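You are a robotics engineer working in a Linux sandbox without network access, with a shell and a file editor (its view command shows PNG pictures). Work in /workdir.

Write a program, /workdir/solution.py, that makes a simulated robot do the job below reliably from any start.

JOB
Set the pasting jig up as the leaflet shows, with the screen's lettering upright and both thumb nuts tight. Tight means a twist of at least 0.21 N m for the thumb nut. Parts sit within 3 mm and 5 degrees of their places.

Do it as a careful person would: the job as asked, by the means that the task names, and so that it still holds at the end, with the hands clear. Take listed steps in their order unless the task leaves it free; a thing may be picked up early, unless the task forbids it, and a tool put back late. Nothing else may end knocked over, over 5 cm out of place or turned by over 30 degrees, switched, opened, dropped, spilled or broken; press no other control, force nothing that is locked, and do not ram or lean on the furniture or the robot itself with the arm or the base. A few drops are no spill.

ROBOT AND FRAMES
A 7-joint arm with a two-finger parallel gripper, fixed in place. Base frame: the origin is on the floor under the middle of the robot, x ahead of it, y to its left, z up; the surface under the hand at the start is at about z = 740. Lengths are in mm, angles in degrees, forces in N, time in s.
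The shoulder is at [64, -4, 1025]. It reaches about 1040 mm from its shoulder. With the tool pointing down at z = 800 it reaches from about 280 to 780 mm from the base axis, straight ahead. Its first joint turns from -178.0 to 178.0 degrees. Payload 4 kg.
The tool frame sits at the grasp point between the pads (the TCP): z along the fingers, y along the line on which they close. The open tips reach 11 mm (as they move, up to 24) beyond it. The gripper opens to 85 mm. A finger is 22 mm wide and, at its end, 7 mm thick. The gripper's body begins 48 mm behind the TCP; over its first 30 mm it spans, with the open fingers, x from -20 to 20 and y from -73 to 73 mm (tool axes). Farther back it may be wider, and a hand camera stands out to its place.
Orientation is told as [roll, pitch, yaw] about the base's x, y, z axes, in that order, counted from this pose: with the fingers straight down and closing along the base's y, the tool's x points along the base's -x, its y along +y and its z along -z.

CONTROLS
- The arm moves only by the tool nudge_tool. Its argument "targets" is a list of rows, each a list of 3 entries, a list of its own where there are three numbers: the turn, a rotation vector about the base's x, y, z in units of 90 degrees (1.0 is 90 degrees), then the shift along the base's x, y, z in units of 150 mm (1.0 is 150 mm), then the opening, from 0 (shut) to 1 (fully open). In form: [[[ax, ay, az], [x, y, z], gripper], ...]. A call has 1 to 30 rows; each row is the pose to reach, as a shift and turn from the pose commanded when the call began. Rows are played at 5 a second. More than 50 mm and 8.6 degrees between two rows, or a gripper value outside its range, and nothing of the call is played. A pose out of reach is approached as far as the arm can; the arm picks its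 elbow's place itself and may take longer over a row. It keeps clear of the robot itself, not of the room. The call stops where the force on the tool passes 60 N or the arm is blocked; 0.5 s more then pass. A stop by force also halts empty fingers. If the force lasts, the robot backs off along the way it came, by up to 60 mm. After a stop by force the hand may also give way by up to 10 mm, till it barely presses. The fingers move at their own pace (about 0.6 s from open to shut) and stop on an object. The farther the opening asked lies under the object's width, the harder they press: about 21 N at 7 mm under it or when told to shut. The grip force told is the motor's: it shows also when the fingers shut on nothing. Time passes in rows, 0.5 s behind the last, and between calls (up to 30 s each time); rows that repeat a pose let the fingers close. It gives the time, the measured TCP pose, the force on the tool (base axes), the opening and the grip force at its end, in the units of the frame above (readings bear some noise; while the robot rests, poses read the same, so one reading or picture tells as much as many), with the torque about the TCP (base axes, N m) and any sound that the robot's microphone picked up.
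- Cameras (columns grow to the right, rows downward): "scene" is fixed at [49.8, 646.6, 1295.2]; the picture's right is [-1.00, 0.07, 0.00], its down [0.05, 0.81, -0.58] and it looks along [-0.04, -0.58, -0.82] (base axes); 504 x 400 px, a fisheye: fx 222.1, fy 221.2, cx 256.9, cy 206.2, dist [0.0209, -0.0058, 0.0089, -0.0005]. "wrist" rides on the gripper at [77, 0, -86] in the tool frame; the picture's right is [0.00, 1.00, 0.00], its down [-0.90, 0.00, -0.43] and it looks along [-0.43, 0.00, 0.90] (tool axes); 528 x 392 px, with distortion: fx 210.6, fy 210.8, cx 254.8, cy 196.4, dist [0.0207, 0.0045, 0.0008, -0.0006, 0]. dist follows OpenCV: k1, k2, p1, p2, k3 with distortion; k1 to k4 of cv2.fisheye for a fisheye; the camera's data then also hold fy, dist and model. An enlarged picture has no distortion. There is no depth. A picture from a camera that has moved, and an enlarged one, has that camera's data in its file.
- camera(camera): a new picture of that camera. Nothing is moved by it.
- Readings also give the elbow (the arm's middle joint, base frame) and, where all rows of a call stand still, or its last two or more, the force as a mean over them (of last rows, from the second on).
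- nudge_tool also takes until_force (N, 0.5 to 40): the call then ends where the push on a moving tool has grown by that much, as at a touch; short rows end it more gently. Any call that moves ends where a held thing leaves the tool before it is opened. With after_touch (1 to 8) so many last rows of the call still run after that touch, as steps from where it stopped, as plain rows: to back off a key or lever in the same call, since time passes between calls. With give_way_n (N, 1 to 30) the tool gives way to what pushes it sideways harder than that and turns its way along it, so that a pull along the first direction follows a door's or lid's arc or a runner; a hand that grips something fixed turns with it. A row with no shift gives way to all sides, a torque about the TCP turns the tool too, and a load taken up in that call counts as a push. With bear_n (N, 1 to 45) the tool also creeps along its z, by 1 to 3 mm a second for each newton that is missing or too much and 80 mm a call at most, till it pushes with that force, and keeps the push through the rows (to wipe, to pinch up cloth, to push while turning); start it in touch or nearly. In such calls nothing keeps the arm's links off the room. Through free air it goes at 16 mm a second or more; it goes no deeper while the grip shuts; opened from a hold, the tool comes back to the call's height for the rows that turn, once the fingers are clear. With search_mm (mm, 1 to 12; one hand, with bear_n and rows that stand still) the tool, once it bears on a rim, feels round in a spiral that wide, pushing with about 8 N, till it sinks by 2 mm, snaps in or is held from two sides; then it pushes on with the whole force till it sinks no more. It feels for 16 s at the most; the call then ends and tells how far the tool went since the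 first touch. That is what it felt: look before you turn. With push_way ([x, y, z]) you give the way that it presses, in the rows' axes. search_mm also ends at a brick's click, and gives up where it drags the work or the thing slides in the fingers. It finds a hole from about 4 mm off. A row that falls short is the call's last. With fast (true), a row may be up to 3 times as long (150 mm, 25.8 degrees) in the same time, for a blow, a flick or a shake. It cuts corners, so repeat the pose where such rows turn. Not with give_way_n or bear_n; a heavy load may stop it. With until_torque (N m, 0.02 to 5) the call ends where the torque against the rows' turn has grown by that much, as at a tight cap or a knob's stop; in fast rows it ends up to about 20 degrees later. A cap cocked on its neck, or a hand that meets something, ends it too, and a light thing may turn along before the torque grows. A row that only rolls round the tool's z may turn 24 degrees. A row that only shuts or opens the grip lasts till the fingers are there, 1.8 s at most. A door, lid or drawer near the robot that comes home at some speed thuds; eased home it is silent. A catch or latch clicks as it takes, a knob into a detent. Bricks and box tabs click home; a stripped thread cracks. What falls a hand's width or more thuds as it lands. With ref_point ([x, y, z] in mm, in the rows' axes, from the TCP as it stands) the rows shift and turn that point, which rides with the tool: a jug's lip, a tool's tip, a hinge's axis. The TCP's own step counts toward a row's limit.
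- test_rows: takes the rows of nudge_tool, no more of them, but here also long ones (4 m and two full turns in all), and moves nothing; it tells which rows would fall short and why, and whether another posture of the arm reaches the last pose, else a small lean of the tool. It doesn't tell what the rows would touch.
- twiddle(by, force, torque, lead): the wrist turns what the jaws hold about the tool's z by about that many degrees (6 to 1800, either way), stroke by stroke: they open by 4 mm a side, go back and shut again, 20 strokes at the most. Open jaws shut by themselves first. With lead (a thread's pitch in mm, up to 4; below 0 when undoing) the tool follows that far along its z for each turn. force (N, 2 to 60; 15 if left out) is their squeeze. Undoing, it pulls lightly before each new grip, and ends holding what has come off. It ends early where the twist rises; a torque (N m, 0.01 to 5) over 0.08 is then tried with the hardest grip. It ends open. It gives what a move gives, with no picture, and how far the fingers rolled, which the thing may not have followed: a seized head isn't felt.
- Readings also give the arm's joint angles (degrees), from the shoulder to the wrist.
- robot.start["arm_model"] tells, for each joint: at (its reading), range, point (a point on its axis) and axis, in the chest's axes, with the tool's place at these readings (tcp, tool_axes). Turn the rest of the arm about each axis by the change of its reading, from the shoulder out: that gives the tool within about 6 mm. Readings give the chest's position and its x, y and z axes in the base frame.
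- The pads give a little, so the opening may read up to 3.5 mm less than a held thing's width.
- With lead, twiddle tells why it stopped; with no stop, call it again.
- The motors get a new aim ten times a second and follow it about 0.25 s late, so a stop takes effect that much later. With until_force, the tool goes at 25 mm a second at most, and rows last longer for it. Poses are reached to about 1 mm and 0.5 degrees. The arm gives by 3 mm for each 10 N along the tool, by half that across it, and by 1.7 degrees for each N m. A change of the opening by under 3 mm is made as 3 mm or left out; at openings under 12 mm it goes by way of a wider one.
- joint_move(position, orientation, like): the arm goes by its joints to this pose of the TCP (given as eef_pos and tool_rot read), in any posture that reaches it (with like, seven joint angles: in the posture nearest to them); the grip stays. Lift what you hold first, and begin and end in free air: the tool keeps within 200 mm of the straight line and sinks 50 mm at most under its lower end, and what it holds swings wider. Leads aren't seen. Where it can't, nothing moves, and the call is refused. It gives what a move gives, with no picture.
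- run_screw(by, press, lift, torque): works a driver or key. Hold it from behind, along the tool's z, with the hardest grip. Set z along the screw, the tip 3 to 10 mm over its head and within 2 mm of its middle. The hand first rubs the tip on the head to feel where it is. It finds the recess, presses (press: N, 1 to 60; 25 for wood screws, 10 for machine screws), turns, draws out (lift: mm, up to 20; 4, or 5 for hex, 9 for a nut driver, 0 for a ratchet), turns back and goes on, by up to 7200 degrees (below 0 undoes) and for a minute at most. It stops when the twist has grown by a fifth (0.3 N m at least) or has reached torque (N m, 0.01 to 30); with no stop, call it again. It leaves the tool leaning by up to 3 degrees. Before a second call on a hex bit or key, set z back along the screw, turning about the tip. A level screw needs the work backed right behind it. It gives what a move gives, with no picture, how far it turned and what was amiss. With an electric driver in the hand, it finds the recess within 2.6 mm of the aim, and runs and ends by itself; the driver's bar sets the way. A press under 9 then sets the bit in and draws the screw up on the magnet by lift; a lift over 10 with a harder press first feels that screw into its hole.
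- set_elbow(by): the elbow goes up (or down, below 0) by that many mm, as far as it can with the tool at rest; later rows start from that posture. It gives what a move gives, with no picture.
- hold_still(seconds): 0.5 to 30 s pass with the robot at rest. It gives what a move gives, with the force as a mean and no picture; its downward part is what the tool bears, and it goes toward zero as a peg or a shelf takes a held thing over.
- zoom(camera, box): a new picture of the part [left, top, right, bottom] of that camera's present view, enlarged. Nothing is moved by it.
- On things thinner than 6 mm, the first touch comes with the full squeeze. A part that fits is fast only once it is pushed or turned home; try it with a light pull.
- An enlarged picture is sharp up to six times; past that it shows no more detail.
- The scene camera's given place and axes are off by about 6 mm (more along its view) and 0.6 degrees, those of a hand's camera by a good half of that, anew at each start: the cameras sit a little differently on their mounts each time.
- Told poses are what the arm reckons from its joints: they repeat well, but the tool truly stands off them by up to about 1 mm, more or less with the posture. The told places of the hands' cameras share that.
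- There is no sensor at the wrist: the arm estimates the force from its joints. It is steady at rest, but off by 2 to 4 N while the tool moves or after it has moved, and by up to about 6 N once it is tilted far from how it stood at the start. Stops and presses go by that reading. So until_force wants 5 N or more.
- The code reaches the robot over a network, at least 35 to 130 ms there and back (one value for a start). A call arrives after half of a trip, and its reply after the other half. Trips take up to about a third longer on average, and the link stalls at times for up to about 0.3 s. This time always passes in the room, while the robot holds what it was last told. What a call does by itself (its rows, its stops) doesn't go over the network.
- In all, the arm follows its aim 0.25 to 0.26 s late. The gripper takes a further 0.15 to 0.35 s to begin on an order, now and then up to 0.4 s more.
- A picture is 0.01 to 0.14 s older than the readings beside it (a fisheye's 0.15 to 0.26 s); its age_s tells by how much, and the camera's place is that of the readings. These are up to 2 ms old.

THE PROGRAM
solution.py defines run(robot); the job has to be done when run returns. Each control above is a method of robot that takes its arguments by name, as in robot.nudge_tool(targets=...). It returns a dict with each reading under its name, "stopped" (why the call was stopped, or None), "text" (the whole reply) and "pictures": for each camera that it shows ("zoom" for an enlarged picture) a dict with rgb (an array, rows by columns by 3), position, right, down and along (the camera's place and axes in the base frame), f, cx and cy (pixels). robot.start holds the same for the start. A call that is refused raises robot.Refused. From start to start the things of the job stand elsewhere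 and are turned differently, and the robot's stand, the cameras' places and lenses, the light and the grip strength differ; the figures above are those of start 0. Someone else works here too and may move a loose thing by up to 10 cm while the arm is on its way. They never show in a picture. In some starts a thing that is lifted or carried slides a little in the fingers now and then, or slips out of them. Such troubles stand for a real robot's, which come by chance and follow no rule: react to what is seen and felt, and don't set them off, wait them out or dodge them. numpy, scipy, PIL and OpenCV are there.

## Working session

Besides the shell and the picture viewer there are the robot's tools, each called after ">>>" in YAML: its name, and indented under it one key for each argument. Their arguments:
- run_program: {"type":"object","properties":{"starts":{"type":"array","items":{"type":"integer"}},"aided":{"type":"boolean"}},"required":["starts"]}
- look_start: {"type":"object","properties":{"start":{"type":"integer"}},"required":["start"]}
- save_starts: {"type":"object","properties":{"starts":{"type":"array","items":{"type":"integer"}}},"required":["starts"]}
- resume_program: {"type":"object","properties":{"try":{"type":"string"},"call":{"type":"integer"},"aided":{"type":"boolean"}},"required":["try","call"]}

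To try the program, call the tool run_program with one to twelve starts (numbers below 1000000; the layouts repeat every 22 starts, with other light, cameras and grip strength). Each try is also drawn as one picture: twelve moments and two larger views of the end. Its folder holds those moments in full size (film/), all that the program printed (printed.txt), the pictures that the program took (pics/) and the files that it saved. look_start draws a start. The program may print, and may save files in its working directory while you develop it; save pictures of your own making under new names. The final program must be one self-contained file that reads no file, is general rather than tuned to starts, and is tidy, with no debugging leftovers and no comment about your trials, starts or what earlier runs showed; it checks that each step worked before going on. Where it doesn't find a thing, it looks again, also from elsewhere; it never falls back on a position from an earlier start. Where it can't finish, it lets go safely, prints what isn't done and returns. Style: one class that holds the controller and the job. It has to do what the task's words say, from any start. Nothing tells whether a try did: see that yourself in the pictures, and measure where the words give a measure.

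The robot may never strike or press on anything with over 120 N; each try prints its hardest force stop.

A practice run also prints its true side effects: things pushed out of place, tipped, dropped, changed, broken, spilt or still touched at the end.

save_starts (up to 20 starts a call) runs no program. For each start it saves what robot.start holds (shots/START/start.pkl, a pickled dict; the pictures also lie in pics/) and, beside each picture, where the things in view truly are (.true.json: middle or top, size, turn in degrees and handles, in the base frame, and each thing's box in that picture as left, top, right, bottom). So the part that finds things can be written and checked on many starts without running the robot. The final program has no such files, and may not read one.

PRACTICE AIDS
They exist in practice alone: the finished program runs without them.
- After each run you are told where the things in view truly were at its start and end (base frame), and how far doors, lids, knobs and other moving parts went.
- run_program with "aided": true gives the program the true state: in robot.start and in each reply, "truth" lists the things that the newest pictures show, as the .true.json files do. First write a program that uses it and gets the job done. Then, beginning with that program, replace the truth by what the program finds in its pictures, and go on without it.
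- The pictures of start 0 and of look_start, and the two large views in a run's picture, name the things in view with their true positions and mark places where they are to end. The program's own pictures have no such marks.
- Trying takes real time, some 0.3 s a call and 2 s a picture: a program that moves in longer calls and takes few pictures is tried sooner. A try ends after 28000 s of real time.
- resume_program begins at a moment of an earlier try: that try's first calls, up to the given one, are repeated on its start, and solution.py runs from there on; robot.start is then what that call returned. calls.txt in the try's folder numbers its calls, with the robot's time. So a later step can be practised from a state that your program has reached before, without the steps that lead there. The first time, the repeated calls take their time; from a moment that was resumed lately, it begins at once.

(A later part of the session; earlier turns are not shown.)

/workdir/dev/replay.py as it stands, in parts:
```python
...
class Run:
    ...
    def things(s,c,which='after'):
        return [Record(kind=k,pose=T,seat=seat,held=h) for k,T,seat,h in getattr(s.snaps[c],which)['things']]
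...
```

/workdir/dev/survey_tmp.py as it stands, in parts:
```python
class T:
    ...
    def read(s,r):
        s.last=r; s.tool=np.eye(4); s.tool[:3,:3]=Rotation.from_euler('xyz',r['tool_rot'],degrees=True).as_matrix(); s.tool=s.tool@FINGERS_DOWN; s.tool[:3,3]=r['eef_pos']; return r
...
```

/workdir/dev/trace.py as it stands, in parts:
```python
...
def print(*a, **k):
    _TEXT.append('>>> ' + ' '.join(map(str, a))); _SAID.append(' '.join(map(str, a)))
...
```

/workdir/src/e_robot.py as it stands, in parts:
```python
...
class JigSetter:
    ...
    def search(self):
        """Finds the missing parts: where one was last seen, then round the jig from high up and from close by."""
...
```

>>> run_program:
  starts: [220,223,226,229,233,236,238,239,240,241,227,234]
  aided: true

```text
start 220: the program ran to its end; ended at 931 s after 416 calls; force stops 0; side effects: none; picture: runs/028_start220/film.png
truly, at the start (base frame, mm): pasting jig middle [355.0, 505.0, 777.0], turned 0.0 degrees; small chalkboard middle [208.0, 318.0, 750.0], turned 154.0 degrees; framed screen middle [470.0, 304.0, 754.0], turned -91.0 degrees; toe clamp middle [65.0, 451.0, 761.0], turned -173.0 degrees; stop peg middle [93.0, 523.0, 765.0], turned -34.0 degrees; toe clamp middle [19.0, 393.0, 761.0], turned 102.0 degrees; stop peg middle [194.0, 450.0, 765.0], turned 38.0 degrees; orange squeegee middle [608.0, 533.0, 773.0], turned 7.0 degrees; thumb nut middle [364.0, 290.0, 748.0], turned -20.0 degrees; thumb nut middle [601.0, 328.0, 748.0], turned 107.0 degrees; leaflet middle [271.0, 781.0, 873.0], turned -10.0 degrees
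truly, at the end (base frame, mm): pasting jig middle [355.0, 501.0, 777.0], turned -1.0 degrees; small chalkboard middle [355.0, 514.0, 770.0], turned -1.0 degrees; framed screen middle [355.0, 514.0, 778.0], turned -1.0 degrees; toe clamp middle [443.0, 512.0, 781.0], turned 179.0 degrees; stop peg middle [309.0, 449.0, 771.0], turned -35.0 degrees; toe clamp middle [269.0, 516.0, 781.0], turned -1.0 degrees; stop peg middle [399.0, 446.0, 771.0], turned 36.0 degrees; orange squeegee middle [353.0, 427.0, 774.0], turned -1.0 degrees; thumb nut middle [457.0, 511.0, 810.0], turned -68.0 degrees; thumb nut middle [254.0, 516.0, 810.0], turned 65.0 degrees; leaflet middle [271.0, 781.0, 873.0], turned -10.0 degrees; squeegee holder middle [608.0, 533.0, 749.0], turned 7.0 degrees
the squeegee does not sit in its place
real 1147 cpu 64 GOOD (1.7, 0, 'left toe clamp') (1.1, 2, 'squeegee')

start 223: the program ran to its end; ended at 908 s after 396 calls; force stops 0; side effects: none; picture: runs/028_start223/film.png
truly, at the start (base frame, mm): pasting jig middle [596.0, 228.0, 777.0], turned 138.0 degrees; small chalkboard middle [381.0, 143.0, 750.0], turned -34.0 degrees; framed screen middle [578.0, -11.0, 754.0], turned -41.0 degrees; toe clamp middle [409.0, 294.0, 761.0], turned -138.0 degrees; stop peg middle [346.0, 345.0, 765.0], turned 69.0 degrees; toe clamp middle [463.0, 37.0, 761.0], turned 0.0 degrees; stop peg middle [493.0, 444.0, 765.0], turned -80.0 degrees; orange squeegee middle [812.0, 43.0, 773.0], turned -44.0 degrees; thumb nut middle [661.0, -94.0, 748.0], turned 43.0 degrees; thumb nut middle [794.0, -31.0, 748.0], turned 111.0 degrees
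truly, at the end (base frame, mm): pasting jig middle [596.0, 229.0, 777.0], turned 139.0 degrees; small chalkboard middle [587.0, 220.0, 770.0], turned -41.0 degrees; framed screen middle [587.0, 220.0, 778.0], turned 139.0 degrees; toe clamp middle [654.0, 162.0, 781.0], turned 139.0 degrees; stop peg middle [598.0, 299.0, 771.0], turned -58.0 degrees; toe clamp middle [523.0, 277.0, 781.0], turned -41.0 degrees; stop peg middle [666.0, 239.0, 771.0], turned 156.0 degrees; orange squeegee middle [643.0, 282.0, 774.0], turned -41.0 degrees; thumb nut middle [512.0, 287.0, 810.0], turned 132.0 degrees; thumb nut middle [664.0, 152.0, 810.0], turned 74.0 degrees; leaflet middle [730.0, 425.0, 873.0], turned -36.0 degrees; squeegee holder middle [813.0, 43.0, 749.0], turned -44.0 degrees
the nut lies otherwise than planned for; the nut is not where it was
real 1066 cpu 67 GOOD (2.4, 3, 'squeegee') (2.4, 3, 'squeegee')

start 226: the program ran to its end; ended at 918 s after 426 calls; force stops 0; side effects: none; picture: runs/028_start226/film.png
truly, at the start (base frame, mm): pasting jig middle [405.0, 605.0, 777.0], turned 0.0 degrees; small chalkboard middle [290.0, 431.0, 750.0], turned -2.0 degrees; framed screen middle [590.0, 429.0, 754.0], turned 92.0 degrees; toe clamp middle [71.0, 567.0, 761.0], turned -91.0 degrees; stop peg middle [151.0, 593.0, 765.0], turned -46.0 degrees; toe clamp middle [221.0, 561.0, 761.0], turned -44.0 degrees; stop peg middle [234.0, 631.0, 765.0], turned -134.0 degrees; orange squeegee middle [649.0, 685.0, 773.0], turned 0.0 degrees; thumb nut middle [689.0, 564.0, 748.0], turned 16.0 degrees; thumb nut middle [443.0, 419.0, 748.0], turned -162.0 degrees
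truly, at the end (base frame, mm): pasting jig middle [388.0, 570.0, 777.0], turned -15.0 degrees; small chalkboard middle [391.0, 582.0, 770.0], turned -15.0 degrees; framed screen middle [392.0, 583.0, 778.0], turned -15.0 degrees; toe clamp middle [474.0, 559.0, 781.0], turned 165.0 degrees; stop peg middle [330.0, 530.0, 771.0], turned -63.0 degrees; toe clamp middle [306.0, 605.0, 781.0], turned -16.0 degrees; stop peg middle [417.0, 506.0, 771.0], turned 88.0 degrees; orange squeegee middle [370.0, 501.0, 774.0], turned -15.0 degrees; thumb nut middle [293.0, 608.0, 810.0], turned -17.0 degrees; thumb nut middle [489.0, 555.0, 810.0], turned 169.0 degrees; leaflet middle [388.0, 849.0, 873.0], turned 6.0 degrees; squeegee holder middle [650.0, 685.0, 749.0], turned -1.0 degrees

real 1122 cpu 51 GOOD (1.9, 3, 'squeegee') (1.9, 3, 'squeegee')

start 229: the program ran to its end; ended at 889 s after 407 calls; force stops 0; side effects: none; picture: runs/028_start229/film.png
truly, at the start (base frame, mm): pasting jig middle [367.0, 523.0, 777.0], turned -178.0 degrees; small chalkboard middle [352.0, 308.0, 750.0], turned -15.0 degrees; framed screen middle [578.0, 344.0, 754.0], turned -96.0 degrees; toe clamp middle [174.0, 375.0, 761.0], turned -55.0 degrees; stop peg middle [57.0, 554.0, 765.0], turned -87.0 degrees; toe clamp middle [146.0, 471.0, 761.0], turned 109.0 degrees; stop peg middle [162.0, 567.0, 765.0], turned 91.0 degrees; orange squeegee middle [653.0, 579.0, 773.0], turned -19.0 degrees; thumb nut middle [688.0, 280.0, 748.0], turned 151.0 degrees; thumb nut middle [586.0, 492.0, 748.0], turned -76.0 degrees
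truly, at the end (base frame, mm): pasting jig middle [367.0, 523.0, 777.0], turned -177.0 degrees; small chalkboard middle [368.0, 510.0, 770.0], turned 3.0 degrees; framed screen middle [368.0, 511.0, 778.0], turned -177.0 degrees; toe clamp middle [455.0, 515.0, 781.0], turned -177.0 degrees; stop peg middle [409.0, 579.0, 771.0], turned 125.0 degrees; toe clamp middle [281.0, 507.0, 781.0], turned 2.0 degrees; stop peg middle [320.0, 575.0, 771.0], turned -24.0 degrees; orange squeegee middle [364.0, 594.0, 774.0], turned 3.0 degrees; thumb nut middle [266.0, 506.0, 810.0], turned 84.0 degrees; thumb nut middle [469.0, 515.0, 810.0], turned -106.0 degrees; leaflet middle [387.0, 768.0, 873.0], turned -10.0 degrees; squeegee holder middle [653.0, 579.0, 749.0], turned -19.0 degrees
the squeegee does not sit in its place
real 1055 cpu 68 GOOD (2.2, 2, 'squeegee') (2.2, 2, 'squeegee')

start 233: the program ran to its end; ended at 985 s after 380 calls; force stops 0; side effects: none; picture: runs/028_start233/film.png
truly, at the start (base frame, mm): pasting jig middle [322.0, 555.0, 777.0], turned -179.0 degrees; small chalkboard middle [220.0, 355.0, 750.0], turned 176.0 degrees; framed screen middle [477.0, 376.0, 754.0], turned 22.0 degrees; toe clamp middle [111.0, 501.0, 761.0], turned -122.0 degrees; stop peg middle [18.0, 654.0, 765.0], turned 119.0 degrees; toe clamp middle [92.0, 751.0, 761.0], turned 47.0 degrees; stop peg middle [31.0, 470.0, 765.0], turned 30.0 degrees; orange squeegee middle [523.0, 622.0, 773.0], turned 1.0 degrees; thumb nut middle [613.0, 479.0, 748.0], turned 93.0 degrees; thumb nut middle [505.0, 557.0, 748.0], turned 170.0 degrees
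truly, at the end (base frame, mm): pasting jig middle [322.0, 555.0, 777.0], turned -179.0 degrees; small chalkboard middle [322.0, 544.0, 770.0], turned -179.0 degrees; framed screen middle [322.0, 544.0, 778.0], turned -179.0 degrees; toe clamp middle [235.0, 542.0, 781.0], turned 1.0 degrees; stop peg middle [366.0, 610.0, 771.0], turned -21.0 degrees; toe clamp middle [410.0, 545.0, 781.0], turned -179.0 degrees; stop peg middle [277.0, 609.0, 771.0], turned -104.0 degrees; orange squeegee middle [321.0, 630.0, 774.0], turned 1.0 degrees; thumb nut middle [424.0, 545.0, 810.0], turned 110.0 degrees; thumb nut middle [221.0, 542.0, 810.0], turned 111.0 degrees; leaflet middle [439.0, 781.0, 873.0], turned 2.0 degrees; squeegee holder middle [523.0, 622.0, 749.0], turned 1.0 degrees

real 1203 cpu 53 GOOD (1.9, 3, 'squeegee') (1.9, 3, 'squeegee')

start 236: the program ran to its end; ended at 953 s after 432 calls; force stops 0; side effects: none; picture: runs/028_start236/film.png
truly, at the start (base frame, mm): pasting jig middle [455.0, 505.0, 777.0], turned 0.0 degrees; small chalkboard middle [314.0, 335.0, 750.0], turned -3.0 degrees; framed screen middle [587.0, 319.0, 754.0], turned -12.0 degrees; toe clamp middle [235.0, 741.0, 761.0], turned 66.0 degrees; stop peg middle [117.0, 397.0, 765.0], turned 70.0 degrees; toe clamp middle [174.0, 410.0, 761.0], turned -15.0 degrees; stop peg middle [219.0, 541.0, 765.0], turned 21.0 degrees; orange squeegee middle [672.0, 482.0, 773.0], turned -1.0 degrees; thumb nut middle [440.0, 298.0, 748.0], turned -59.0 degrees; thumb nut middle [656.0, 555.0, 748.0], turned 153.0 degrees
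truly, at the end (base frame, mm): pasting jig middle [453.0, 496.0, 777.0], turned -4.0 degrees; small chalkboard middle [454.0, 509.0, 770.0], turned -3.0 degrees; framed screen middle [454.0, 509.0, 778.0], turned -3.0 degrees; toe clamp middle [368.0, 514.0, 781.0], turned -4.0 degrees; stop peg middle [495.0, 439.0, 771.0], turned 46.0 degrees; toe clamp middle [541.0, 502.0, 781.0], turned 176.0 degrees; stop peg middle [405.0, 445.0, 771.0], turned 18.0 degrees; orange squeegee middle [449.0, 425.0, 774.0], turned -4.0 degrees; thumb nut middle [555.0, 502.0, 810.0], turned -107.0 degrees; thumb nut middle [353.0, 515.0, 810.0], turned 105.0 degrees; squeegee holder middle [672.0, 482.0, 749.0], turned -1.0 degrees; leaflet middle [508.0, 790.0, 873.0], turned 3.0 degrees
the nut is not where it was
real 1097 cpu 61 GOOD (2.3, 2, 'squeegee') (2.3, 2, 'squeegee')

start 238: the program ran to its end; ended at 848 s after 391 calls; force stops 0; side effects: none; picture: runs/028_start238/film.png
truly, at the start (base frame, mm): pasting jig middle [455.0, -405.0, 777.0], turned -90.0 degrees; small chalkboard middle [279.0, -282.0, 750.0], turned -83.0 degrees; framed screen middle [282.0, -636.0, 754.0], turned -132.0 degrees; toe clamp middle [427.0, -171.0, 761.0], turned -119.0 degrees; stop peg middle [579.0, -157.0, 765.0], turned -96.0 degrees; toe clamp middle [524.0, -204.0, 761.0], turned 81.0 degrees; stop peg middle [270.0, -400.0, 765.0], turned -160.0 degrees; orange squeegee middle [554.0, -641.0, 773.0], turned -70.0 degrees; thumb nut middle [445.0, -616.0, 748.0], turned -47.0 degrees; thumb nut middle [301.0, -476.0, 748.0], turned 61.0 degrees; leaflet middle [728.0, -313.0, 873.0], turned -86.0 degrees
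truly, at the end (base frame, mm): pasting jig middle [455.0, -404.0, 777.0], turned -90.0 degrees; small chalkboard middle [468.0, -405.0, 770.0], turned -90.0 degrees; framed screen middle [468.0, -405.0, 778.0], turned -90.0 degrees; toe clamp middle [467.0, -317.0, 781.0], turned -90.0 degrees; stop peg middle [401.0, -359.0, 771.0], turned -143.0 degrees; toe clamp middle [468.0, -492.0, 781.0], turned 90.0 degrees; stop peg middle [401.0, -449.0, 771.0], turned -133.0 degrees; orange squeegee middle [381.0, -405.0, 774.0], turned -90.0 degrees; thumb nut middle [467.0, -303.0, 810.0], turned -15.0 degrees; thumb nut middle [468.0, -506.0, 810.0], turned -15.0 degrees; leaflet middle [728.0, -313.0, 873.0], turned -86.0 degrees; squeegee holder middle [554.0, -641.0, 749.0], turned -70.0 degrees

real 1067 cpu 51 GOOD (1.4, 0, 'screen') (1.3, 2, 'squeegee')

start 239: the program ran to its end; ended at 897 s after 385 calls; force stops 0; side effects: none; picture: runs/028_start239/film.png
truly, at the start (base frame, mm): pasting jig middle [605.0, 145.0, 777.0], turned -90.0 degrees; small chalkboard middle [414.0, 320.0, 750.0], turned -86.0 degrees; framed screen middle [444.0, -47.0, 754.0], turned 88.0 degrees; toe clamp middle [530.0, 413.0, 761.0], turned 26.0 degrees; stop peg middle [683.0, 363.0, 765.0], turned 140.0 degrees; toe clamp middle [602.0, 439.0, 761.0], turned 126.0 degrees; stop peg middle [719.0, 427.0, 765.0], turned -120.0 degrees; orange squeegee middle [651.0, -62.0, 773.0], turned -73.0 degrees; thumb nut middle [719.0, -130.0, 748.0], turned -103.0 degrees; thumb nut middle [544.0, -108.0, 748.0], turned 24.0 degrees; squeegee holder middle [651.0, -62.0, 749.0], turned -73.0 degrees
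truly, at the end (base frame, mm): pasting jig middle [605.0, 145.0, 777.0], turned -90.0 degrees; small chalkboard middle [618.0, 146.0, 770.0], turned -90.0 degrees; framed screen middle [618.0, 146.0, 778.0], turned -90.0 degrees; toe clamp middle [617.0, 58.0, 781.0], turned 90.0 degrees; stop peg middle [551.0, 100.0, 771.0], turned 114.0 degrees; toe clamp middle [617.0, 233.0, 781.0], turned -90.0 degrees; stop peg middle [551.0, 190.0, 771.0], turned -148.0 degrees; orange squeegee middle [534.0, 146.0, 774.0], turned 90.0 degrees; thumb nut middle [617.0, 44.0, 810.0], turned 165.0 degrees; thumb nut middle [617.0, 247.0, 810.0], turned -52.0 degrees; squeegee holder middle [651.0, -62.0, 749.0], turned -73.0 degrees; leaflet middle [864.0, 121.0, 873.0], turned -86.0 degrees

real 1082 cpu 45 GOOD (2.4, 3, 'squeegee') (2.4, 3, 'squeegee')

start 240: the program ran to its end; ended at 932 s after 440 calls; force stops 0; side effects: none; picture: runs/028_start240/film.png
truly, at the start (base frame, mm): pasting jig middle [355.0, 505.0, 777.0], turned 0.0 degrees; small chalkboard middle [288.0, 325.0, 750.0], turned 14.0 degrees; framed screen middle [542.0, 329.0, 754.0], turned -96.0 degrees; toe clamp middle [101.0, 435.0, 761.0], turned 97.0 degrees; toe clamp middle [151.0, 610.0, 761.0], turned 161.0 degrees; stop peg middle [156.0, 434.0, 765.0], turned -38.0 degrees; orange squeegee middle [568.0, 536.0, 773.0], turned -6.0 degrees; thumb nut middle [543.0, 458.0, 748.0], turned 46.0 degrees; thumb nut middle [338.0, 629.0, 748.0], turned -79.0 degrees; squeegee holder middle [568.0, 536.0, 749.0], turned -6.0 degrees
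truly, at the end (base frame, mm): pasting jig middle [355.0, 504.0, 777.0], turned 0.0 degrees; small chalkboard middle [356.0, 516.0, 770.0], turned 0.0 degrees; framed screen middle [356.0, 516.0, 778.0], turned 0.0 degrees; toe clamp middle [268.0, 517.0, 781.0], turned 0.0 degrees; stop peg middle [310.0, 450.0, 771.0], turned -124.0 degrees; toe clamp middle [443.0, 516.0, 781.0], turned -180.0 degrees; stop peg middle [400.0, 449.0, 771.0], turned -33.0 degrees; orange squeegee middle [355.0, 430.0, 774.0], turned 180.0 degrees; thumb nut middle [457.0, 516.0, 810.0], turned 3.0 degrees; thumb nut middle [254.0, 517.0, 810.0], turned -109.0 degrees; squeegee holder middle [568.0, 536.0, 749.0], turned -6.0 degrees; leaflet middle [413.0, 786.0, 873.0], turned 8.0 degrees
the squeegee does not sit in its place
real 1144 cpu 65 GOOD (1.2, 0, 'left thumb nut') (0.9, 2, 'squeegee')

start 241: the program ran to its end; ended at 875 s after 389 calls; force stops 0; side effects: none; picture: runs/028_start241/film.png
truly, at the start (base frame, mm): pasting jig middle [467.0, 389.0, 777.0], turned -45.0 degrees; small chalkboard middle [239.0, 366.0, 750.0], turned -48.0 degrees; framed screen middle [483.0, 109.0, 754.0], turned -39.0 degrees; toe clamp middle [220.0, 626.0, 761.0], turned -108.0 degrees; stop peg middle [339.0, 632.0, 765.0], turned -1.0 degrees; toe clamp middle [338.0, 553.0, 761.0], turned 158.0 degrees; stop peg middle [560.0, 506.0, 765.0], turned 159.0 degrees; orange squeegee middle [568.0, 200.0, 773.0], turned -15.0 degrees; thumb nut middle [697.0, 236.0, 748.0], turned 89.0 degrees; thumb nut middle [287.0, 234.0, 748.0], turned -98.0 degrees
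truly, at the end (base frame, mm): pasting jig middle [467.0, 389.0, 777.0], turned -45.0 degrees; small chalkboard middle [476.0, 397.0, 770.0], turned 135.0 degrees; framed screen middle [476.0, 398.0, 778.0], turned -45.0 degrees; toe clamp middle [538.0, 336.0, 781.0], turned 135.0 degrees; stop peg middle [460.0, 319.0, 771.0], turned -40.0 degrees; toe clamp middle [414.0, 460.0, 781.0], turned -45.0 degrees; stop peg middle [397.0, 382.0, 771.0], turned 158.0 degrees; orange squeegee middle [414.0, 337.0, 774.0], turned -45.0 degrees; thumb nut middle [404.0, 469.0, 810.0], turned 30.0 degrees; thumb nut middle [547.0, 326.0, 810.0], turned -152.0 degrees; squeegee holder middle [568.0, 199.0, 749.0], turned -15.0 degrees; leaflet middle [678.0, 580.0, 873.0], turned -41.0 degrees

real 1069 cpu 48 GOOD (1.3, 2, 'squeegee') (1.3, 2, 'squeegee')

start 227: the program ran to its end; ended at 834 s after 364 calls; force stops 0; side effects: none; picture: runs/028_start227/film.png
truly, at the start (base frame, mm): pasting jig middle [355.0, 555.0, 777.0], turned 0.0 degrees; small chalkboard middle [211.0, 391.0, 750.0], turned -1.0 degrees; framed screen middle [567.0, 359.0, 754.0], turned -164.0 degrees; toe clamp middle [427.0, 399.0, 761.0], turned 3.0 degrees; toe clamp middle [24.0, 508.0, 761.0], turned 80.0 degrees; stop peg middle [171.0, 596.0, 765.0], turned -162.0 degrees; orange squeegee middle [600.0, 629.0, 773.0], turned 32.0 degrees; thumb nut middle [343.0, 334.0, 748.0], turned -147.0 degrees; thumb nut middle [597.0, 525.0, 748.0], turned -73.0 degrees; leaflet middle [278.0, 774.0, 873.0], turned -2.0 degrees
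truly, at the end (base frame, mm): pasting jig middle [355.0, 555.0, 777.0], turned 0.0 degrees; small chalkboard middle [355.0, 567.0, 770.0], turned 0.0 degrees; framed screen middle [355.0, 568.0, 778.0], turned 0.0 degrees; toe clamp middle [268.0, 567.0, 781.0], turned 0.0 degrees; stop peg middle [310.0, 501.0, 771.0], turned -171.0 degrees; toe clamp middle [442.0, 567.0, 781.0], turned 180.0 degrees; stop peg middle [400.0, 501.0, 771.0], turned -154.0 degrees; orange squeegee middle [355.0, 483.0, 774.0], turned 0.0 degrees; thumb nut middle [457.0, 567.0, 810.0], turned -176.0 degrees; thumb nut middle [254.0, 567.0, 810.0], turned -148.0 degrees; leaflet middle [278.0, 774.0, 873.0], turned -2.0 degrees; squeegee holder middle [600.0, 629.0, 749.0], turned 32.0 degrees

real 1059 cpu 51 GOOD (1.1, 2, 'squeegee') (1.1, 2, 'squeegee')

start 234: the program ran to its end; ended at 973 s after 435 calls; force stops 0; side effects: none; picture: runs/028_start234/film.png
truly, at the start (base frame, mm): pasting jig middle [405.0, 505.0, 777.0], turned 0.0 degrees; small chalkboard middle [234.0, 324.0, 750.0], turned 8.0 degrees; framed screen middle [544.0, 344.0, 754.0], turned 7.0 degrees; toe clamp middle [167.0, 556.0, 761.0], turned -87.0 degrees; stop peg middle [233.0, 502.0, 765.0], turned -51.0 degrees; toe clamp middle [212.0, 456.0, 761.0], turned -166.0 degrees; stop peg middle [60.0, 570.0, 765.0], turned 167.0 degrees; orange squeegee middle [618.0, 578.0, 773.0], turned -2.0 degrees; thumb nut middle [625.0, 445.0, 748.0], turned -129.0 degrees; thumb nut middle [363.0, 373.0, 748.0], turned -174.0 degrees
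truly, at the end (base frame, mm): pasting jig middle [405.0, 505.0, 777.0], turned 0.0 degrees; small chalkboard middle [405.0, 517.0, 770.0], turned 0.0 degrees; framed screen middle [405.0, 517.0, 778.0], turned 0.0 degrees; toe clamp middle [318.0, 517.0, 781.0], turned 0.0 degrees; stop peg middle [450.0, 451.0, 771.0], turned -51.0 degrees; toe clamp middle [493.0, 517.0, 781.0], turned 179.0 degrees; stop peg middle [360.0, 451.0, 771.0], turned 160.0 degrees; orange squeegee middle [405.0, 431.0, 774.0], turned 180.0 degrees; thumb nut middle [304.0, 517.0, 810.0], turned -178.0 degrees; thumb nut middle [507.0, 517.0, 810.0], turned 145.0 degrees; squeegee holder middle [618.0, 578.0, 749.0], turned -2.0 degrees; leaflet middle [468.0, 786.0, 873.0], turned 11.0 degrees
the clamp is not where it was; the hand cannot take the clamp where it lies; the clamp has to be taken anew
real 1319 cpu 265 GOOD (0.9, 2, 'squeegee') (0.9, 2, 'squeegee')
```

```bash
cd /workdir && export OMP_NUM_THREADS=1 && for s in 220 229 240; do echo "== $s"; awk '/PLAN squeegee/{p=1} p' runs/028_start$s/trace.txt | grep -v "  jig True" | cut -c1-170 | head -32; done; python3 - <<'E'
exec(open('dev/replay.py').read())
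for name in ('028_start220','028_start229','028_start240'):
    r=Run(name); on=False
    for c,n in r.snaps.items():
        t=[t for t in (n.truth or []) if 'orange' in t['name']]
        h=[t for t in r.things(c,'state') if t.kind=='squeegee']
        on=on or (h and h[0].held)
        if on and t and n.who in('inspect','search_near','grasp','locate_held'): print(name,c,n.who,'true',t[0]['centre'],t[0]['yaw'],t[0]['tilt'])
E
```

```text
== 220
[336  819] PLAN squeegee direct cost 41 w 9 tilt 15 roll -41/-65 tilt2 15
[339  824]   part squeegee True [ 0.35 -0.13  0.41  0.06  0.04  0.13] 1.00/0.83/0.89 1.00/0.83/0.89
[344  832]  grasped 9.4 25.6
[347  838]   held [-0.37 -0.19 -0.04 -0.51 -0.43 -0.21] 0.92/0.49/0.88 0.91/0.50/0.88
[351  843]   held [ 0.25 -0.06 -0.38 -0.08 -0.57 -0.11] 0.96/0.42/0.86 0.96/0.42/0.86
[356  852]    ~ stopped in row 4: TOUCH F [-2.5, -0.6, -1.6] w 9.0
[356  852]   lower False from [ 0.64 -1.13  2.42  0.02 -0.12  0.15] to [ 0.81 -1.25  0.71 -0.26  0.19 -0.04]
[356  852]  inserted squeegee [ 0.84 -0.05  0.71]
[369  866]    failed inspect 0.89/0.52/0.31 0.73/0.71/1.00
>>> the squeegee does not sit in its place
[375  873] near [355. 430. 774.] [('squeegee', [355.0, 433.0, 775.0], 8)] missing []
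[375  873] search [('squeegee', [355.0, 433.0, 775.0], 8)] missing []
[376  873] PLAN squeegee direct cost 3 w 9 tilt 8 roll -60/-57 tilt2 0
[378  887]   part squeegee True [ 1.46 -0.01  1.41 -0.26 -0.01  0.02] 0.93/0.63/0.87 0.93/0.63/0.87
[381  893]  grasped 9.0 25.5
[384  897]   held [-0.75 -1.14  1.18  0.24 -0.49  0.03] 0.94/0.60/0.86 0.97/0.60/0.86
[388  901]   held [ 0.11  0.24 -0.17 -0.04 -0.07 -0.12] 0.92/0.50/0.88 0.92/0.50/0.88
[393  909]   lower True from [ 0.53  0.85  1.73  0.11 -0.12 -0.07] to [ 0.42  0.77  1.24  0.22  0.07 -0.07]
[393  909]  inserted squeegee [ 0.39 -0.43  1.24]
[399  915]  SEATED squeegee [0.09 0.03 0.86] 1.8 0.97/0.77
[402  919]  SEATED right thumb nut [ 0.18 -0.45 -0.31] 0.6 0.99/0.83
[405  922]  SEATED left thumb nut [-0.32 -0.3  -1.56] 1.6 0.96/0.71
[408  924]  SEATED right stop peg [ 0.13 -0.    0.62] 0.7 1.00/0.56
[411  926]  SEATED left stop peg [0.06 0.14 0.47] 0.6 1.00/0.46
[414  928]  SEATED squeegee [0.24 0.58 1.44] 2.1 0.83/0.45
== 229
[341  808] PLAN squeegee direct cost 104 w 70 tilt 30 roll 32/38 tilt2 30
[343  812]   part squeegee True [-0.13 -0.97  1.34  0.01  0.01  0.18] 1.00/0.89/1.00 1.00/0.89/1.00
[346  817]  grasped 70.0 27.5
[349  823]   held [-0.06 -0.03  0.76  0.12 -0.6   0.23] 0.63/0.72/1.00 0.96/0.72/0.98
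[354  828]   held [-0.5   0.01  0.83  0.94  0.51  0.83] 0.92/0.85/0.98 0.99/0.84/0.91
[360  831]   held [ 0.01  0.05 -0.48  0.34 -0.12  0.24] 0.90/0.86/0.94 0.98/0.83/0.90
[365  840]   lower True from [ 1.28  1.47  2.61  0.29 -0.27 -0.03] to [ 1.28  1.26  1.9   0.49 -0.17 -0.08]
[365  840]  inserted squeegee [1.33 0.06 1.9 ]
[371  847]  SEATED squeegee [-0.41  3.12  0.95] 2.8 1.00/0.87
[381  855]    failed inspect 0.89/0.51/0.39 0.99/0.91/1.00
>>> the squeegee does not sit in its place
[387  862] near [365. 592. 775.] [('squeegee', [364.0, 593.0, 775.0], 3)] missing []
[387  862] search [('squeegee', [364.0, 593.0, 775.0], 3)] missing []
[390  876]  SEATED squeegee [ 0.19 -0.45  1.5 ] 2.5 0.98/0.67
[393  878]  SEATED left thumb nut [-0.1   0.28 -0.68] 0.7 0.96/0.76
[396  881]  SEATED right thumb nut [ 0.14  0.11 -0.54] 0.6 0.98/0.86
[399  883]  SEATED right stop peg [-0.4  -0.28  0.76] 0.9 0.96/0.63
[402  885]  SEATED left stop peg [0.04 1.21 0.64] 1.4 0.99/0.80
[405  887]  SEATED squeegee [ 0.28 -0.41  1.81] 2.8 0.98/0.66
== 240
[356  815] PLAN squeegee direct cost 31 w 9 tilt 15 roll 122/-49 tilt2 15
[359  821]   part squeegee True [-1.48  0.4   1.16 -0.11 -0.09 -0.11] 0.97/0.70/0.82 0.97/0.70/0.82
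[365  829]  grasped 9.1 38.1
[369  839]   held [-0.23 -0.62  1.1   0.44 -1.81  0.27] 0.83/0.51/0.95 0.96/0.57/0.90
[374  844]   held [ 0.74 -0.16 -0.28  0.13  0.16  0.04] 0.95/0.55/0.89 0.92/0.55/0.89
[379  853]    ~ stopped in row 3: TOUCH F [-0.3, -1.4, 1.2] w 8.8
[379  853]   lower False from [ 0.01 -0.53  1.94 -0.09 -0.12 -0.04] to [-0.3  -0.73  0.64 -0.09 -0.02  0.06]
[379  853]  inserted squeegee [-0.29  0.47  0.64]
[392  867]    failed inspect 0.87/0.63/0.30 0.74/0.67/0.68
>>> the squeegee does not sit in its place
[398  874] near [357. 431. 774.] [('squeegee', [356.0, 434.0, 774.0], 9)] missing []
[398  874] search [('squeegee', [356.0, 434.0, 774.0], 9)] missing []
[399  874] PLAN squeegee direct cost 3 w 9 tilt 9 roll -59/-56 tilt2 0
[401  888]   part squeegee True [0.93 0.06 0.91 0.14 0.01 0.04] 0.97/0.70/0.90 0.97/0.70/0.90
[404  893]  grasped 8.8 38.2
[407  897]   held [-1.75 -0.57  1.34  0.24 -1.6   0.36] 0.82/0.62/0.91 0.96/0.67/0.90
[412  902]   held [ 0.31  0.35  0.28 -0.18 -0.03 -0.14] 0.94/0.65/0.95 0.97/0.63/1.00
[417  911]   lower True from [ 0.34  0.76  2.11 -0.04 -0.19 -0.11] to [ 0.2   1.06  0.71 -0.04  0.11 -0.11]
[417  911]  inserted squeegee [ 0.19 -0.14  0.71]
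[423  917]  SEATED squeegee [ 0.22 -0.47  1.17] 2.1 1.00/0.59
[426  921]  SEATED left thumb nut [-0.23 -0.28 -1.17] 1.2 0.99/0.58
[429  924]  SEATED right thumb nut [-0.08 -0.12 -1.15] 1.2 0.97/0.81
[432  926]  SEATED right stop peg [ 0.38 -0.04  0.57] 0.7 1.00/0.53
[435  928]  SEATED left stop peg [-0.44 -1.16  0.28] 1.3 1.00/0.68
[438  930]  SEATED squeegee [-0.17 -3.7   1.13] 2.6 1.00/0.85
028_start220 347 locate_held true [353.0, 429.0, 837.0] -1.0 1
028_start220 351 locate_held true [354.0, 429.0, 792.0] -1.0 1
028_start220 361 inspect true [354.0, 431.0, 774.0] -1.0 9
028_start220 362 inspect true [354.0, 431.0, 774.0] -1.0 9
028_start220 365 inspect true [354.0, 431.0, 774.0] -1.0 9
028_start220 366 inspect true [354.0, 431.0, 774.0] -1.0 9
028_start220 368 inspect true [354.0, 431.0, 774.0] -1.0 9
028_start220 369 inspect true [354.0, 431.0, 774.0] -1.0 9
028_start220 371 search_near true [354.0, 431.0, 774.0] -1.0 9
028_start220 373 search_near true [354.0, 431.0, 774.0] -1.0 9
028_start220 375 search_near true [354.0, 431.0, 774.0] -1.0 9
028_start220 378 grasp true [354.0, 431.0, 774.0] -1.0 9
028_start220 384 locate_held true [353.0, 429.0, 832.0] -2.0 1
028_start220 388 locate_held true [353.0, 429.0, 791.0] -1.0 1
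028_start220 398 inspect true [353.0, 427.0, 774.0] -1.0 2
028_start220 399 inspect true [353.0, 427.0, 774.0] -1.0 2
028_start220 401 inspect true [353.0, 427.0, 774.0] -1.0 2
028_start220 402 inspect true [353.0, 427.0, 774.0] -1.0 2
028_start220 404 inspect true [353.0, 427.0, 774.0] -1.0 2
028_start220 405 inspect true [353.0, 427.0, 774.0] -1.0 2
028_start220 407 inspect true [353.0, 427.0, 774.0] -1.0 2
028_start220 408 inspect true [353.0, 427.0, 774.0] -1.0 2
028_start220 410 inspect true [353.0, 427.0, 774.0] -1.0 2
028_start220 411 inspect true [353.0, 427.0, 774.0] -1.0 2
028_start220 413 inspect true [353.0, 427.0, 774.0] -1.0 2
028_start220 414 inspect true [353.0, 427.0, 774.0] -1.0 2
028_start229 349 locate_held true [363.0, 596.0, 840.0] 3.0 1
028_start229 354 locate_held true [364.0, 595.0, 790.0] 2.0 0
028_start229 360 locate_held true [363.0, 595.0, 792.0] 3.0 1
028_start229 370 inspect true [364.0, 594.0, 774.0] 3.0 2
028_start229 371 inspect true [364.0, 594.0, 774.0] 3.0 2
028_start229 374 inspect true [364.0, 594.0, 774.0] 3.0 2
028_start229 375 inspect true [364.0, 594.0, 774.0] 3.0 2
028_start229 377 inspect true [364.0, 594.0, 774.0] 3.0 2
028_start229 378 inspect true [364.0, 594.0, 774.0] 3.0 2
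028_start229 380 inspect true [364.0, 594.0, 774.0] 3.0 2
028_start229 381 inspect true [364.0, 594.0, 774.0] 3.0 2
028_start229 383 search_near true [364.0, 594.0, 774.0] 3.0 2
028_start229 385 search_near true [364.0, 594.0, 774.0] 3.0 2
028_start229 387 search_near true [364.0, 594.0, 774.0] 3.0 2
028_start229 389 inspect true [364.0, 594.0, 774.0] 3.0 2
028_start229 390 inspect true [364.0, 594.0, 774.0] 3.0 2
028_start229 392 inspect true [364.0, 594.0, 774.0] 3.0 2
028_start229 393 inspect true [364.0, 594.0, 774.0] 3.0 2
028_start229 395 inspect true [364.0, 594.0, 774.0] 3.0 2
028_start229 396 inspect true [364.0, 594.0, 774.0] 3.0 2
028_start229 398 inspect true [364.0, 594.0, 774.0] 3.0 2
028_start229 399 inspect true [364.0, 594.0, 774.0] 3.0 2
028_start229 401 inspect true [364.0, 594.0, 774.0] 3.0 2
028_start229 402 inspect true [364.0, 594.0, 774.0] 3.0 2
028_start229 404 inspect true [364.0, 594.0, 774.0] 3.0 2
028_start229 405 inspect true [364.0, 594.0, 774.0] 3.0 2
028_start240 369 locate_held true [356.0, 432.0, 834.0] 180.0 0
028_start240 374 locate_held true [355.0, 431.0, 792.0] 180.0 2
028_start240 384 inspect true [355.0, 434.0, 774.0] 180.0 9
028_start240 385 inspect true [355.0, 434.0, 774.0] 180.0 9
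028_start240 388 inspect true [355.0, 434.0, 774.0] 180.0 9
028_start240 389 inspect true [355.0, 434.0, 774.0] 180.0 9
028_start240 391 inspect true [355.0, 434.0, 774.0] 180.0 9
028_start240 392 inspect true [355.0, 434.0, 774.0] 180.0 9
028_start240 394 search_near true [355.0, 434.0, 774.0] 180.0 9
028_start240 396 search_near true [355.0, 434.0, 774.0] 180.0 9
028_start240 398 search_near true [355.0, 434.0, 774.0] 180.0 9
028_start240 401 grasp true [355.0, 434.0, 774.0] 180.0 9
028_start240 407 locate_held true [355.0, 431.0, 833.0] 180.0 0
028_start240 412 locate_held true [355.0, 431.0, 792.0] -180.0 2
028_start240 422 inspect true [355.0, 430.0, 774.0] 180.0 2
028_start240 423 inspect true [355.0, 430.0, 774.0] 180.0 2
028_start240 425 inspect true [355.0, 430.0, 774.0] 180.0 2
028_start240 426 inspect true [355.0, 430.0, 774.0] 180.0 2
028_start240 428 inspect true [355.0, 430.0, 774.0] 180.0 2
028_start240 429 inspect true [355.0, 430.0, 774.0] 180.0 2
028_start240 431 inspect true [355.0, 430.0, 774.0] 180.0 2
028_start240 432 inspect true [355.0, 430.0, 774.0] 180.0 2
028_start240 434 inspect true [355.0, 430.0, 774.0] 180.0 2
028_start240 435 inspect true [355.0, 430.0, 774.0] 180.0 2
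028_start240 437 inspect true [355.0, 430.0, 774.0] 180.0 2
028_start240 438 inspect true [355.0, 430.0, 774.0] 180.0 2
```

```bash
cd /workdir && export OMP_NUM_THREADS=1 && python3 - <<'E'
import glob,re,numpy as np,collections
np.set_printoptions(precision=2,suppress=True)
D=collections.defaultdict(list)
for f in glob.glob('runs/02[68]_*/trace.txt'):
    for l in open(f):
        m=re.search(r'SEATED (?:left |right )?(.*?) \[(.*?)\] ([\d.]+)',l)
        if m: D['seated '+m[1]].append([*map(float,m[2].split()),float(m[3])])
        m=re.search(r'inserted (?:left |right )?(.*?) \[(.*?)\]',l)
        if m: D['inserted '+m[1]].append([*map(float,m[2].split())])
for k,v in sorted(D.items()): print(k,len(v),np.median(v,0),np.std(v,0),np.max(v,0))
# squeegee outcome against the way the lowering ended
for f in sorted(glob.glob('runs/026_*/trace.txt')):
    low=None; out=[]
    for l in open(f):
        m=re.search(r'lower (\w+)',l)
        if m: low=m[1]
        m=re.search(r'RESULT (\d) (\d+)',l)
        if m: out.append('%s%s:%s'%(m[1],low[0],m[2]))
    print(f[5:17],' '.join(out))
E
for s in 220 223 226 229 233 236 238 239 240 241 227 234; do awk '/PLAN squeegee/{p=1} p' runs/028_start$s/trace.txt | grep -E "lower|SEATED sq|>>>" | cut -c1-140| head -2; done
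```

```text
inserted chalkboard 12 [0.3  0.35 0.42] [0.32 0.34 0.24] [0.88 0.78 0.94]
inserted screen 12 [0.36 0.52 0.36] [0.53 0.35 0.35] [1.24 1.16 1.24]
inserted squeegee 93 [ 0.36 -0.03  0.96] [0.53 0.41 0.78] [1.33 1.   5.87]
inserted stop peg 24 [ 0.18 -0.05 -0.14] [0.27 0.52 0.57] [0.56 1.06 0.71]
inserted thumb nut 24 [-0.1  -0.17  5.76] [0.31 1.26 0.27] [0.43 0.43 6.26]
inserted toe clamp 24 [-0.03  0.1  -0.88] [0.3  0.42 0.26] [ 0.74  0.63 -0.27]
seated chalkboard 12 [0.28 0.04 0.41 0.85] [0.25 0.44 0.39 0.25] [0.56 0.49 0.59 1.5 ]
seated screen 12 [0.47 0.39 0.4  1.1 ] [0.44 0.8  0.18 0.38] [0.71 1.51 0.82 1.9 ]
seated squeegee 68 [ 0.15 -0.01  0.96  2.4 ] [0.45 0.95 0.39 0.52] [1.01 3.99 1.81 3.  ]
seated stop peg 48 [0.05 0.01 0.3  0.55] [0.26 0.46 0.29 0.33] [0.38 1.21 1.11 1.5 ]
seated thumb nut 144 [-0.03  0.02  0.17  0.5 ] [0.2  0.37 2.29 0.3 ] [0.52 0.71 6.14 1.6 ]
seated toe clamp 26 [-0.01  0.07 -0.76  1.1 ] [0.44 0.49 0.2  0.28] [ 0.74  0.88 -0.39  2.1 ]
026_start199 0T:5 5F:9 1T:0 3T:9 0T:4 4T:3 2T:9 4F:3 2T:9 5T:9 3T:3 0T:3 1T:3
026_start202 0F:6 2T:3 0T:4 1F:9 3T:9 5T:9 4F:2 5F:4 0T:4 3F:6 1T:0 2T:4 4T:2
026_start204 0T:87
026_start207 0T:87
026_start211 0T:3 5F:9 2T:4 4T:2 3T:4 0F:9 1T:0 0T:3 1T:0 2T:2 4T:2 3T:3
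026_start212 0T:4 5F:9 3T:3 0T:4 4T:2 1T:0 2T:3 5T:4 1T:0 3T:9 2T:5 0F:9 4F:2
026_start213 0F:4 1F:0 5F:9 0T:5 4T:2 3T:3 2T:5 0F:9 1T:0 5T:9 3F:9 2F:9 4F:3
026_start215 0T:9 4T:2 3T:9 2F:9 5F:9 0F:4 1T:2 0T:6 5T:8 1T:9 4T:0 3T:9 2F:9
[356  852]   lower False from [ 0.64 -1.13  2.42  0.02 -0.12  0.15] to [ 0.81 -1.25  0.71 -0.26  0.19 -0.04]
>>> the squeegee does not sit in its place
[369  883]   lower False from [ 1.17  0.26  2.69  0.03 -0.28 -0.15] to [ 1.33  0.2   1.78 -0.11 -0.15 -0.2 ]
[379  894]  SEATED squeegee [-0.47 -0.47  1.23] 2.7 0.76/0.76
[398  890]   lower False from [ 0.23 -1.33  1.34 -0.19 -0.05  0.17] to [ 0.32 -1.21  1.35 -0.05  0.08  0.13]
[404  896]  SEATED squeegee [ 0.5  -0.06  1.14] 2.3 0.82/0.91
[365  840]   lower True from [ 1.28  1.47  2.61  0.29 -0.27 -0.03] to [ 1.28  1.26  1.9   0.49 -0.17 -0.08]
[371  847]  SEATED squeegee [-0.41  3.12  0.95] 2.8 1.00/0.87
[355  957]   lower True from [ 1.04 -0.85  2.22 -0.04  0.03 -0.1 ] to [ 0.96 -0.64  0.36 -0.12 -0.27 -0.15]
[361  964]  SEATED squeegee [-0.23 -0.12  0.24] 2.0 0.89/0.75
[405  923]   lower True from [ 0.77 -1.44  1.97 -0.44  0.12 -0.06] to [ 0.9  -1.13  0.07 -0.25  0.01  0.11]
[411  930]  SEATED squeegee [ 0.71 -0.35  0.78] 2.1 0.98/0.70
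[361  819]   lower True from [ 1.25 -1.01  2.88 -0.44 -0.05 -0.22] to [ 1.1  -0.63  0.93  0.06 -0.34 -0.02]
[367  825]  SEATED squeegee [-0.12 -1.    1.02] 2.1 1.00/0.97
[362  875]   lower False from [-0.97  0.58  1.89 -0.07  0.19  0.08] to [-0.86  0.49  1.    0.03  0.19 -0.02]
[368  881]  SEATED squeegee [-0.54 -0.37  0.8 ] 2.6 0.91/0.86
[379  853]   lower False from [ 0.01 -0.53  1.94 -0.09 -0.12 -0.04] to [-0.3  -0.73  0.64 -0.09 -0.02  0.06]
>>> the squeegee does not sit in its place
[365  851]   lower True from [ 1.07  0.49  1.26  0.04 -0.06  0.21] to [1.09 0.47 0.96 0.11 0.01 0.01]
[371  857]  SEATED squeegee [ 0.41 -0.46  1.24] 2.2 0.93/0.74
[340  812]   lower False from [ 0.89 -1.29  1.3  -0.45 -0.09  0.09] to [ 0.69 -1.19  0.89 -0.36  0.01  0.14]
[346  818]  SEATED squeegee [0.07 3.99 0.8 ] 3.0 1.00/0.81
[411  950]   lower True from [-1.34  1.03  2.09  0.09 -0.    0.14] to [-1.18  0.78 -0.03  0.33  0.4   0.17]
[417  956]  SEATED squeegee [-0.62 -0.58 -0.35] 2.1 0.85/0.47
```

```bash
cd /workdir && grep -v "  jig True" runs/028_start234/trace.txt | awk '/SEATED screen/{p=1} /SEATED left toe/{if(p)exit} p' | cut -c1-220; echo; grep -v "  jig True" runs/028_start223/trace.txt | awk '/SEATED left toe/{p=1} /inserted right thumb/{if(p)exit} p' | cut -c1-220;  grep -B3 -A6 ">>>" runs/028_start236/trace.txt | cut -c1-200
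```

```text
[152  216]  SEATED screen [0.16 0.26 0.33] 0.9 1.00/0.91
[153  216] PLAN right toe clamp direct cost 1 w 22 tilt 0 roll 13/-49 tilt2 0
[156  222]   part clamp False [0. 0. 0. 0. 0. 0.] 0.29/0.02/1.00 0.37/0.02/0.86
[156  222]    failed grasp 0.29/0.02/1.00 0.37/0.02/0.86
>>> the clamp is not where it was
[163  231] near [166. 558. 761.] [('clamp', [211.0, 457.0, 761.0], 0)] missing []
[163  231] search [('clamp', [211.0, 457.0, 761.0], 0)] missing []
[163  231]    failed choose 
>>> the hand cannot take the clamp where it lies
[169  269] near [211. 457. 761.] [('clamp', [255.0, 547.0, 751.0], 90)] missing []
[169  269] search [('clamp', [255.0, 547.0, 751.0], 90)] missing []
[170  269] PLAN right toe clamp direct cost 1 w 22 tilt 0 roll -56/-49 tilt2 0
[173  281]   part clamp True [-0.32 -0.41 -0.24  0.08 -0.1  -0.17] 0.92/0.68/1.00 0.92/0.68/1.00
[176  286]  grasped 22.0 38.7
[179  292]   held [ 5.38 -0.64 10.91  0.06 14.8  -0.38] 0.69/0.54/0.86 0.98/0.60/0.81
[181  292]    failed insert 0.89/0.51/0.50
>>> the clamp has to be taken anew
[183  296]   held [ 0.04  0.12 -0.37  0.02  0.19  0.06] 1.00/0.34/0.81 1.00/0.34/0.81
[189  307]  put down
[190  307] PLAN right toe clamp direct cost 15 w 22 tilt 15 roll -65/-55 tilt2 15
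[194  315]   part clamp True [ 0.94  1.18 -0.27  0.02 -0.09 -0.24] 0.93/0.87/1.00 0.93/0.87/1.00
[197  320]  grasped 22.0 38.6
[200  325]   held [-0.06 -0.29  0.58 -0.29  0.19 -0.18] 1.00/0.80/0.83 1.00/0.80/0.83
[204  327]   held [-0.3  -0.12  0.02 -0.01  0.11  0.05] 0.98/0.81/0.82 0.98/0.81/0.82
[209  337]   lower True from [-0.    0.1  57.88 -0.09 -0.3   0.11] to [-0.08  0.05 -0.95  0.01  0.2  -0.37]
[209  337]  inserted right toe clamp [-0.08  0.05 -0.95]
[215  343]  SEATED right toe clamp [ 0.44  0.45 -1.02] 1.3 0.97/0.95
[216  343] PLAN left toe clamp direct cost 109 w 53 tilt 70 roll -65/22 tilt2 20
[224  358]   part clamp True [ 0.14  0.02 -0.72  0.21 -0.16  0.08] 1.00/0.88/1.00 1.00/0.88/1.00
[227  364]  grasped 52.4 38.7
[238  380]   held [ 0.26 -0.21  0.29 -0.03  0.56  0.15] 0.94/0.77/0.80 0.96/0.78/0.80
[243  383]   held [ 0.08 -0.21 -0.07  0.23 -0.04  0.26] 0.97/0.79/0.80 0.97/0.79/0.80
[246  386]    ~ stopped in row 9: TOUCH F [3.5, -1.5, -1.3] w 52.4
[246  386]   lower False from [ 0.05  0.59 58.48  0.13  0.28 -0.31] to [-0.01  0.94 53.58 -0.27 -0.01 -0.31]
[247  393]    ~ the tool went since the first touch: [-0.5, -2.8, -53.9] | stopped in row 3: it sank and bears again, or is held from two sides; the commanded pose is now the measured one F [2.2, -1.0, 0.4] w 52.4
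[247  393]  inserted left toe clamp [-0.44 -1.75 -0.43]

[201  300]  SEATED left toe clamp [-0.73 -0.03 -0.67] 1.1 0.99/0.77
[202  300] PLAN right thumb nut direct cost 6 w 28 tilt 0 roll -59/16 tilt2 0
[206  308]   part nut True [-11.17   0.44  -0.2    0.09  -0.03   2.26] 0.50/0.37/1.00 1.00/0.48/1.00
[206  308]    failed grasp 0.50/0.37/1.00 1.00/0.48/1.00
>>> the nut lies otherwise than planned for
[207  308] PLAN right thumb nut direct cost 6 w 28 tilt 0 roll 51/-56 tilt2 0
[211  317]   part nut False [0. 0. 0. 0. 0. 0.] 0.44/0.06/1.00 0.49/0.04/0.88
[211  317]    failed grasp 0.44/0.06/1.00 0.49/0.04/0.88
>>> the nut is not where it was
[218  326] near [651. -92. 748.] [('nut', [579.0, -87.0, 748.0], 0)] missing []
[218  326] search [('nut', [579.0, -87.0, 748.0], 0)] missing []
[219  326] PLAN right thumb nut direct cost 6 w 28 tilt 0 roll -25/52 tilt2 0
[222  344]   part nut True [-0.14  0.08 -0.06  0.05  0.03 -0.11] 0.99/0.37/1.00 0.99/0.37/1.00
[226  351]  grasped 27.5 45.0
[229  357]   held [ 2.31  0.55 -0.29 -0.14 -0.02 -0.05] 0.63/0.59/0.82 0.96/0.70/0.83
[234  360]   held [-0.21 -0.09  0.02 -0.    0.13 -0.04] 0.98/0.75/0.83 0.98/0.75/0.83
[237  363]   lower True from [-0.01  0.19 15.95 -0.34  0.22  0.29] to [-0.07 -0.98  5.76  0.16  0.17 -0.21]
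[280  572] PLAN left thumb nut direct cost 47 w 28 tilt 20 roll 5/-55 tilt2 20
[283  577]   part nut False [0. 0. 0. 0. 0. 0.] 0.07/0.10/1.00 0.16/0.35/0.91
[283  577]    failed grasp 0.07/0.10/1.00 0.16/0.35/0.91
>>> the nut is not where it was
[290  587] near [655. 555. 748.] [('nut', [740.0, 547.0, 748.0], 0)] missing []
[290  587] search [('nut', [740.0, 547.0, 748.0], 0)] missing []
[291  587] PLAN left thumb nut direct cost 79 w 28 tilt 35 roll 10/-62 tilt2 35
[294  603]   part nut True [ 0.05 -0.46 -0.2   0.1  -0.17  0.71] 1.00/0.85/1.00 1.00/0.85/1.00
[298  610]  grasped 27.6 44.2
[302  622]   held [-0.01 -0.69 -0.25  3.53  0.13  2.1 ] 0.95/0.55/0.95 0.97/0.54/0.92
```

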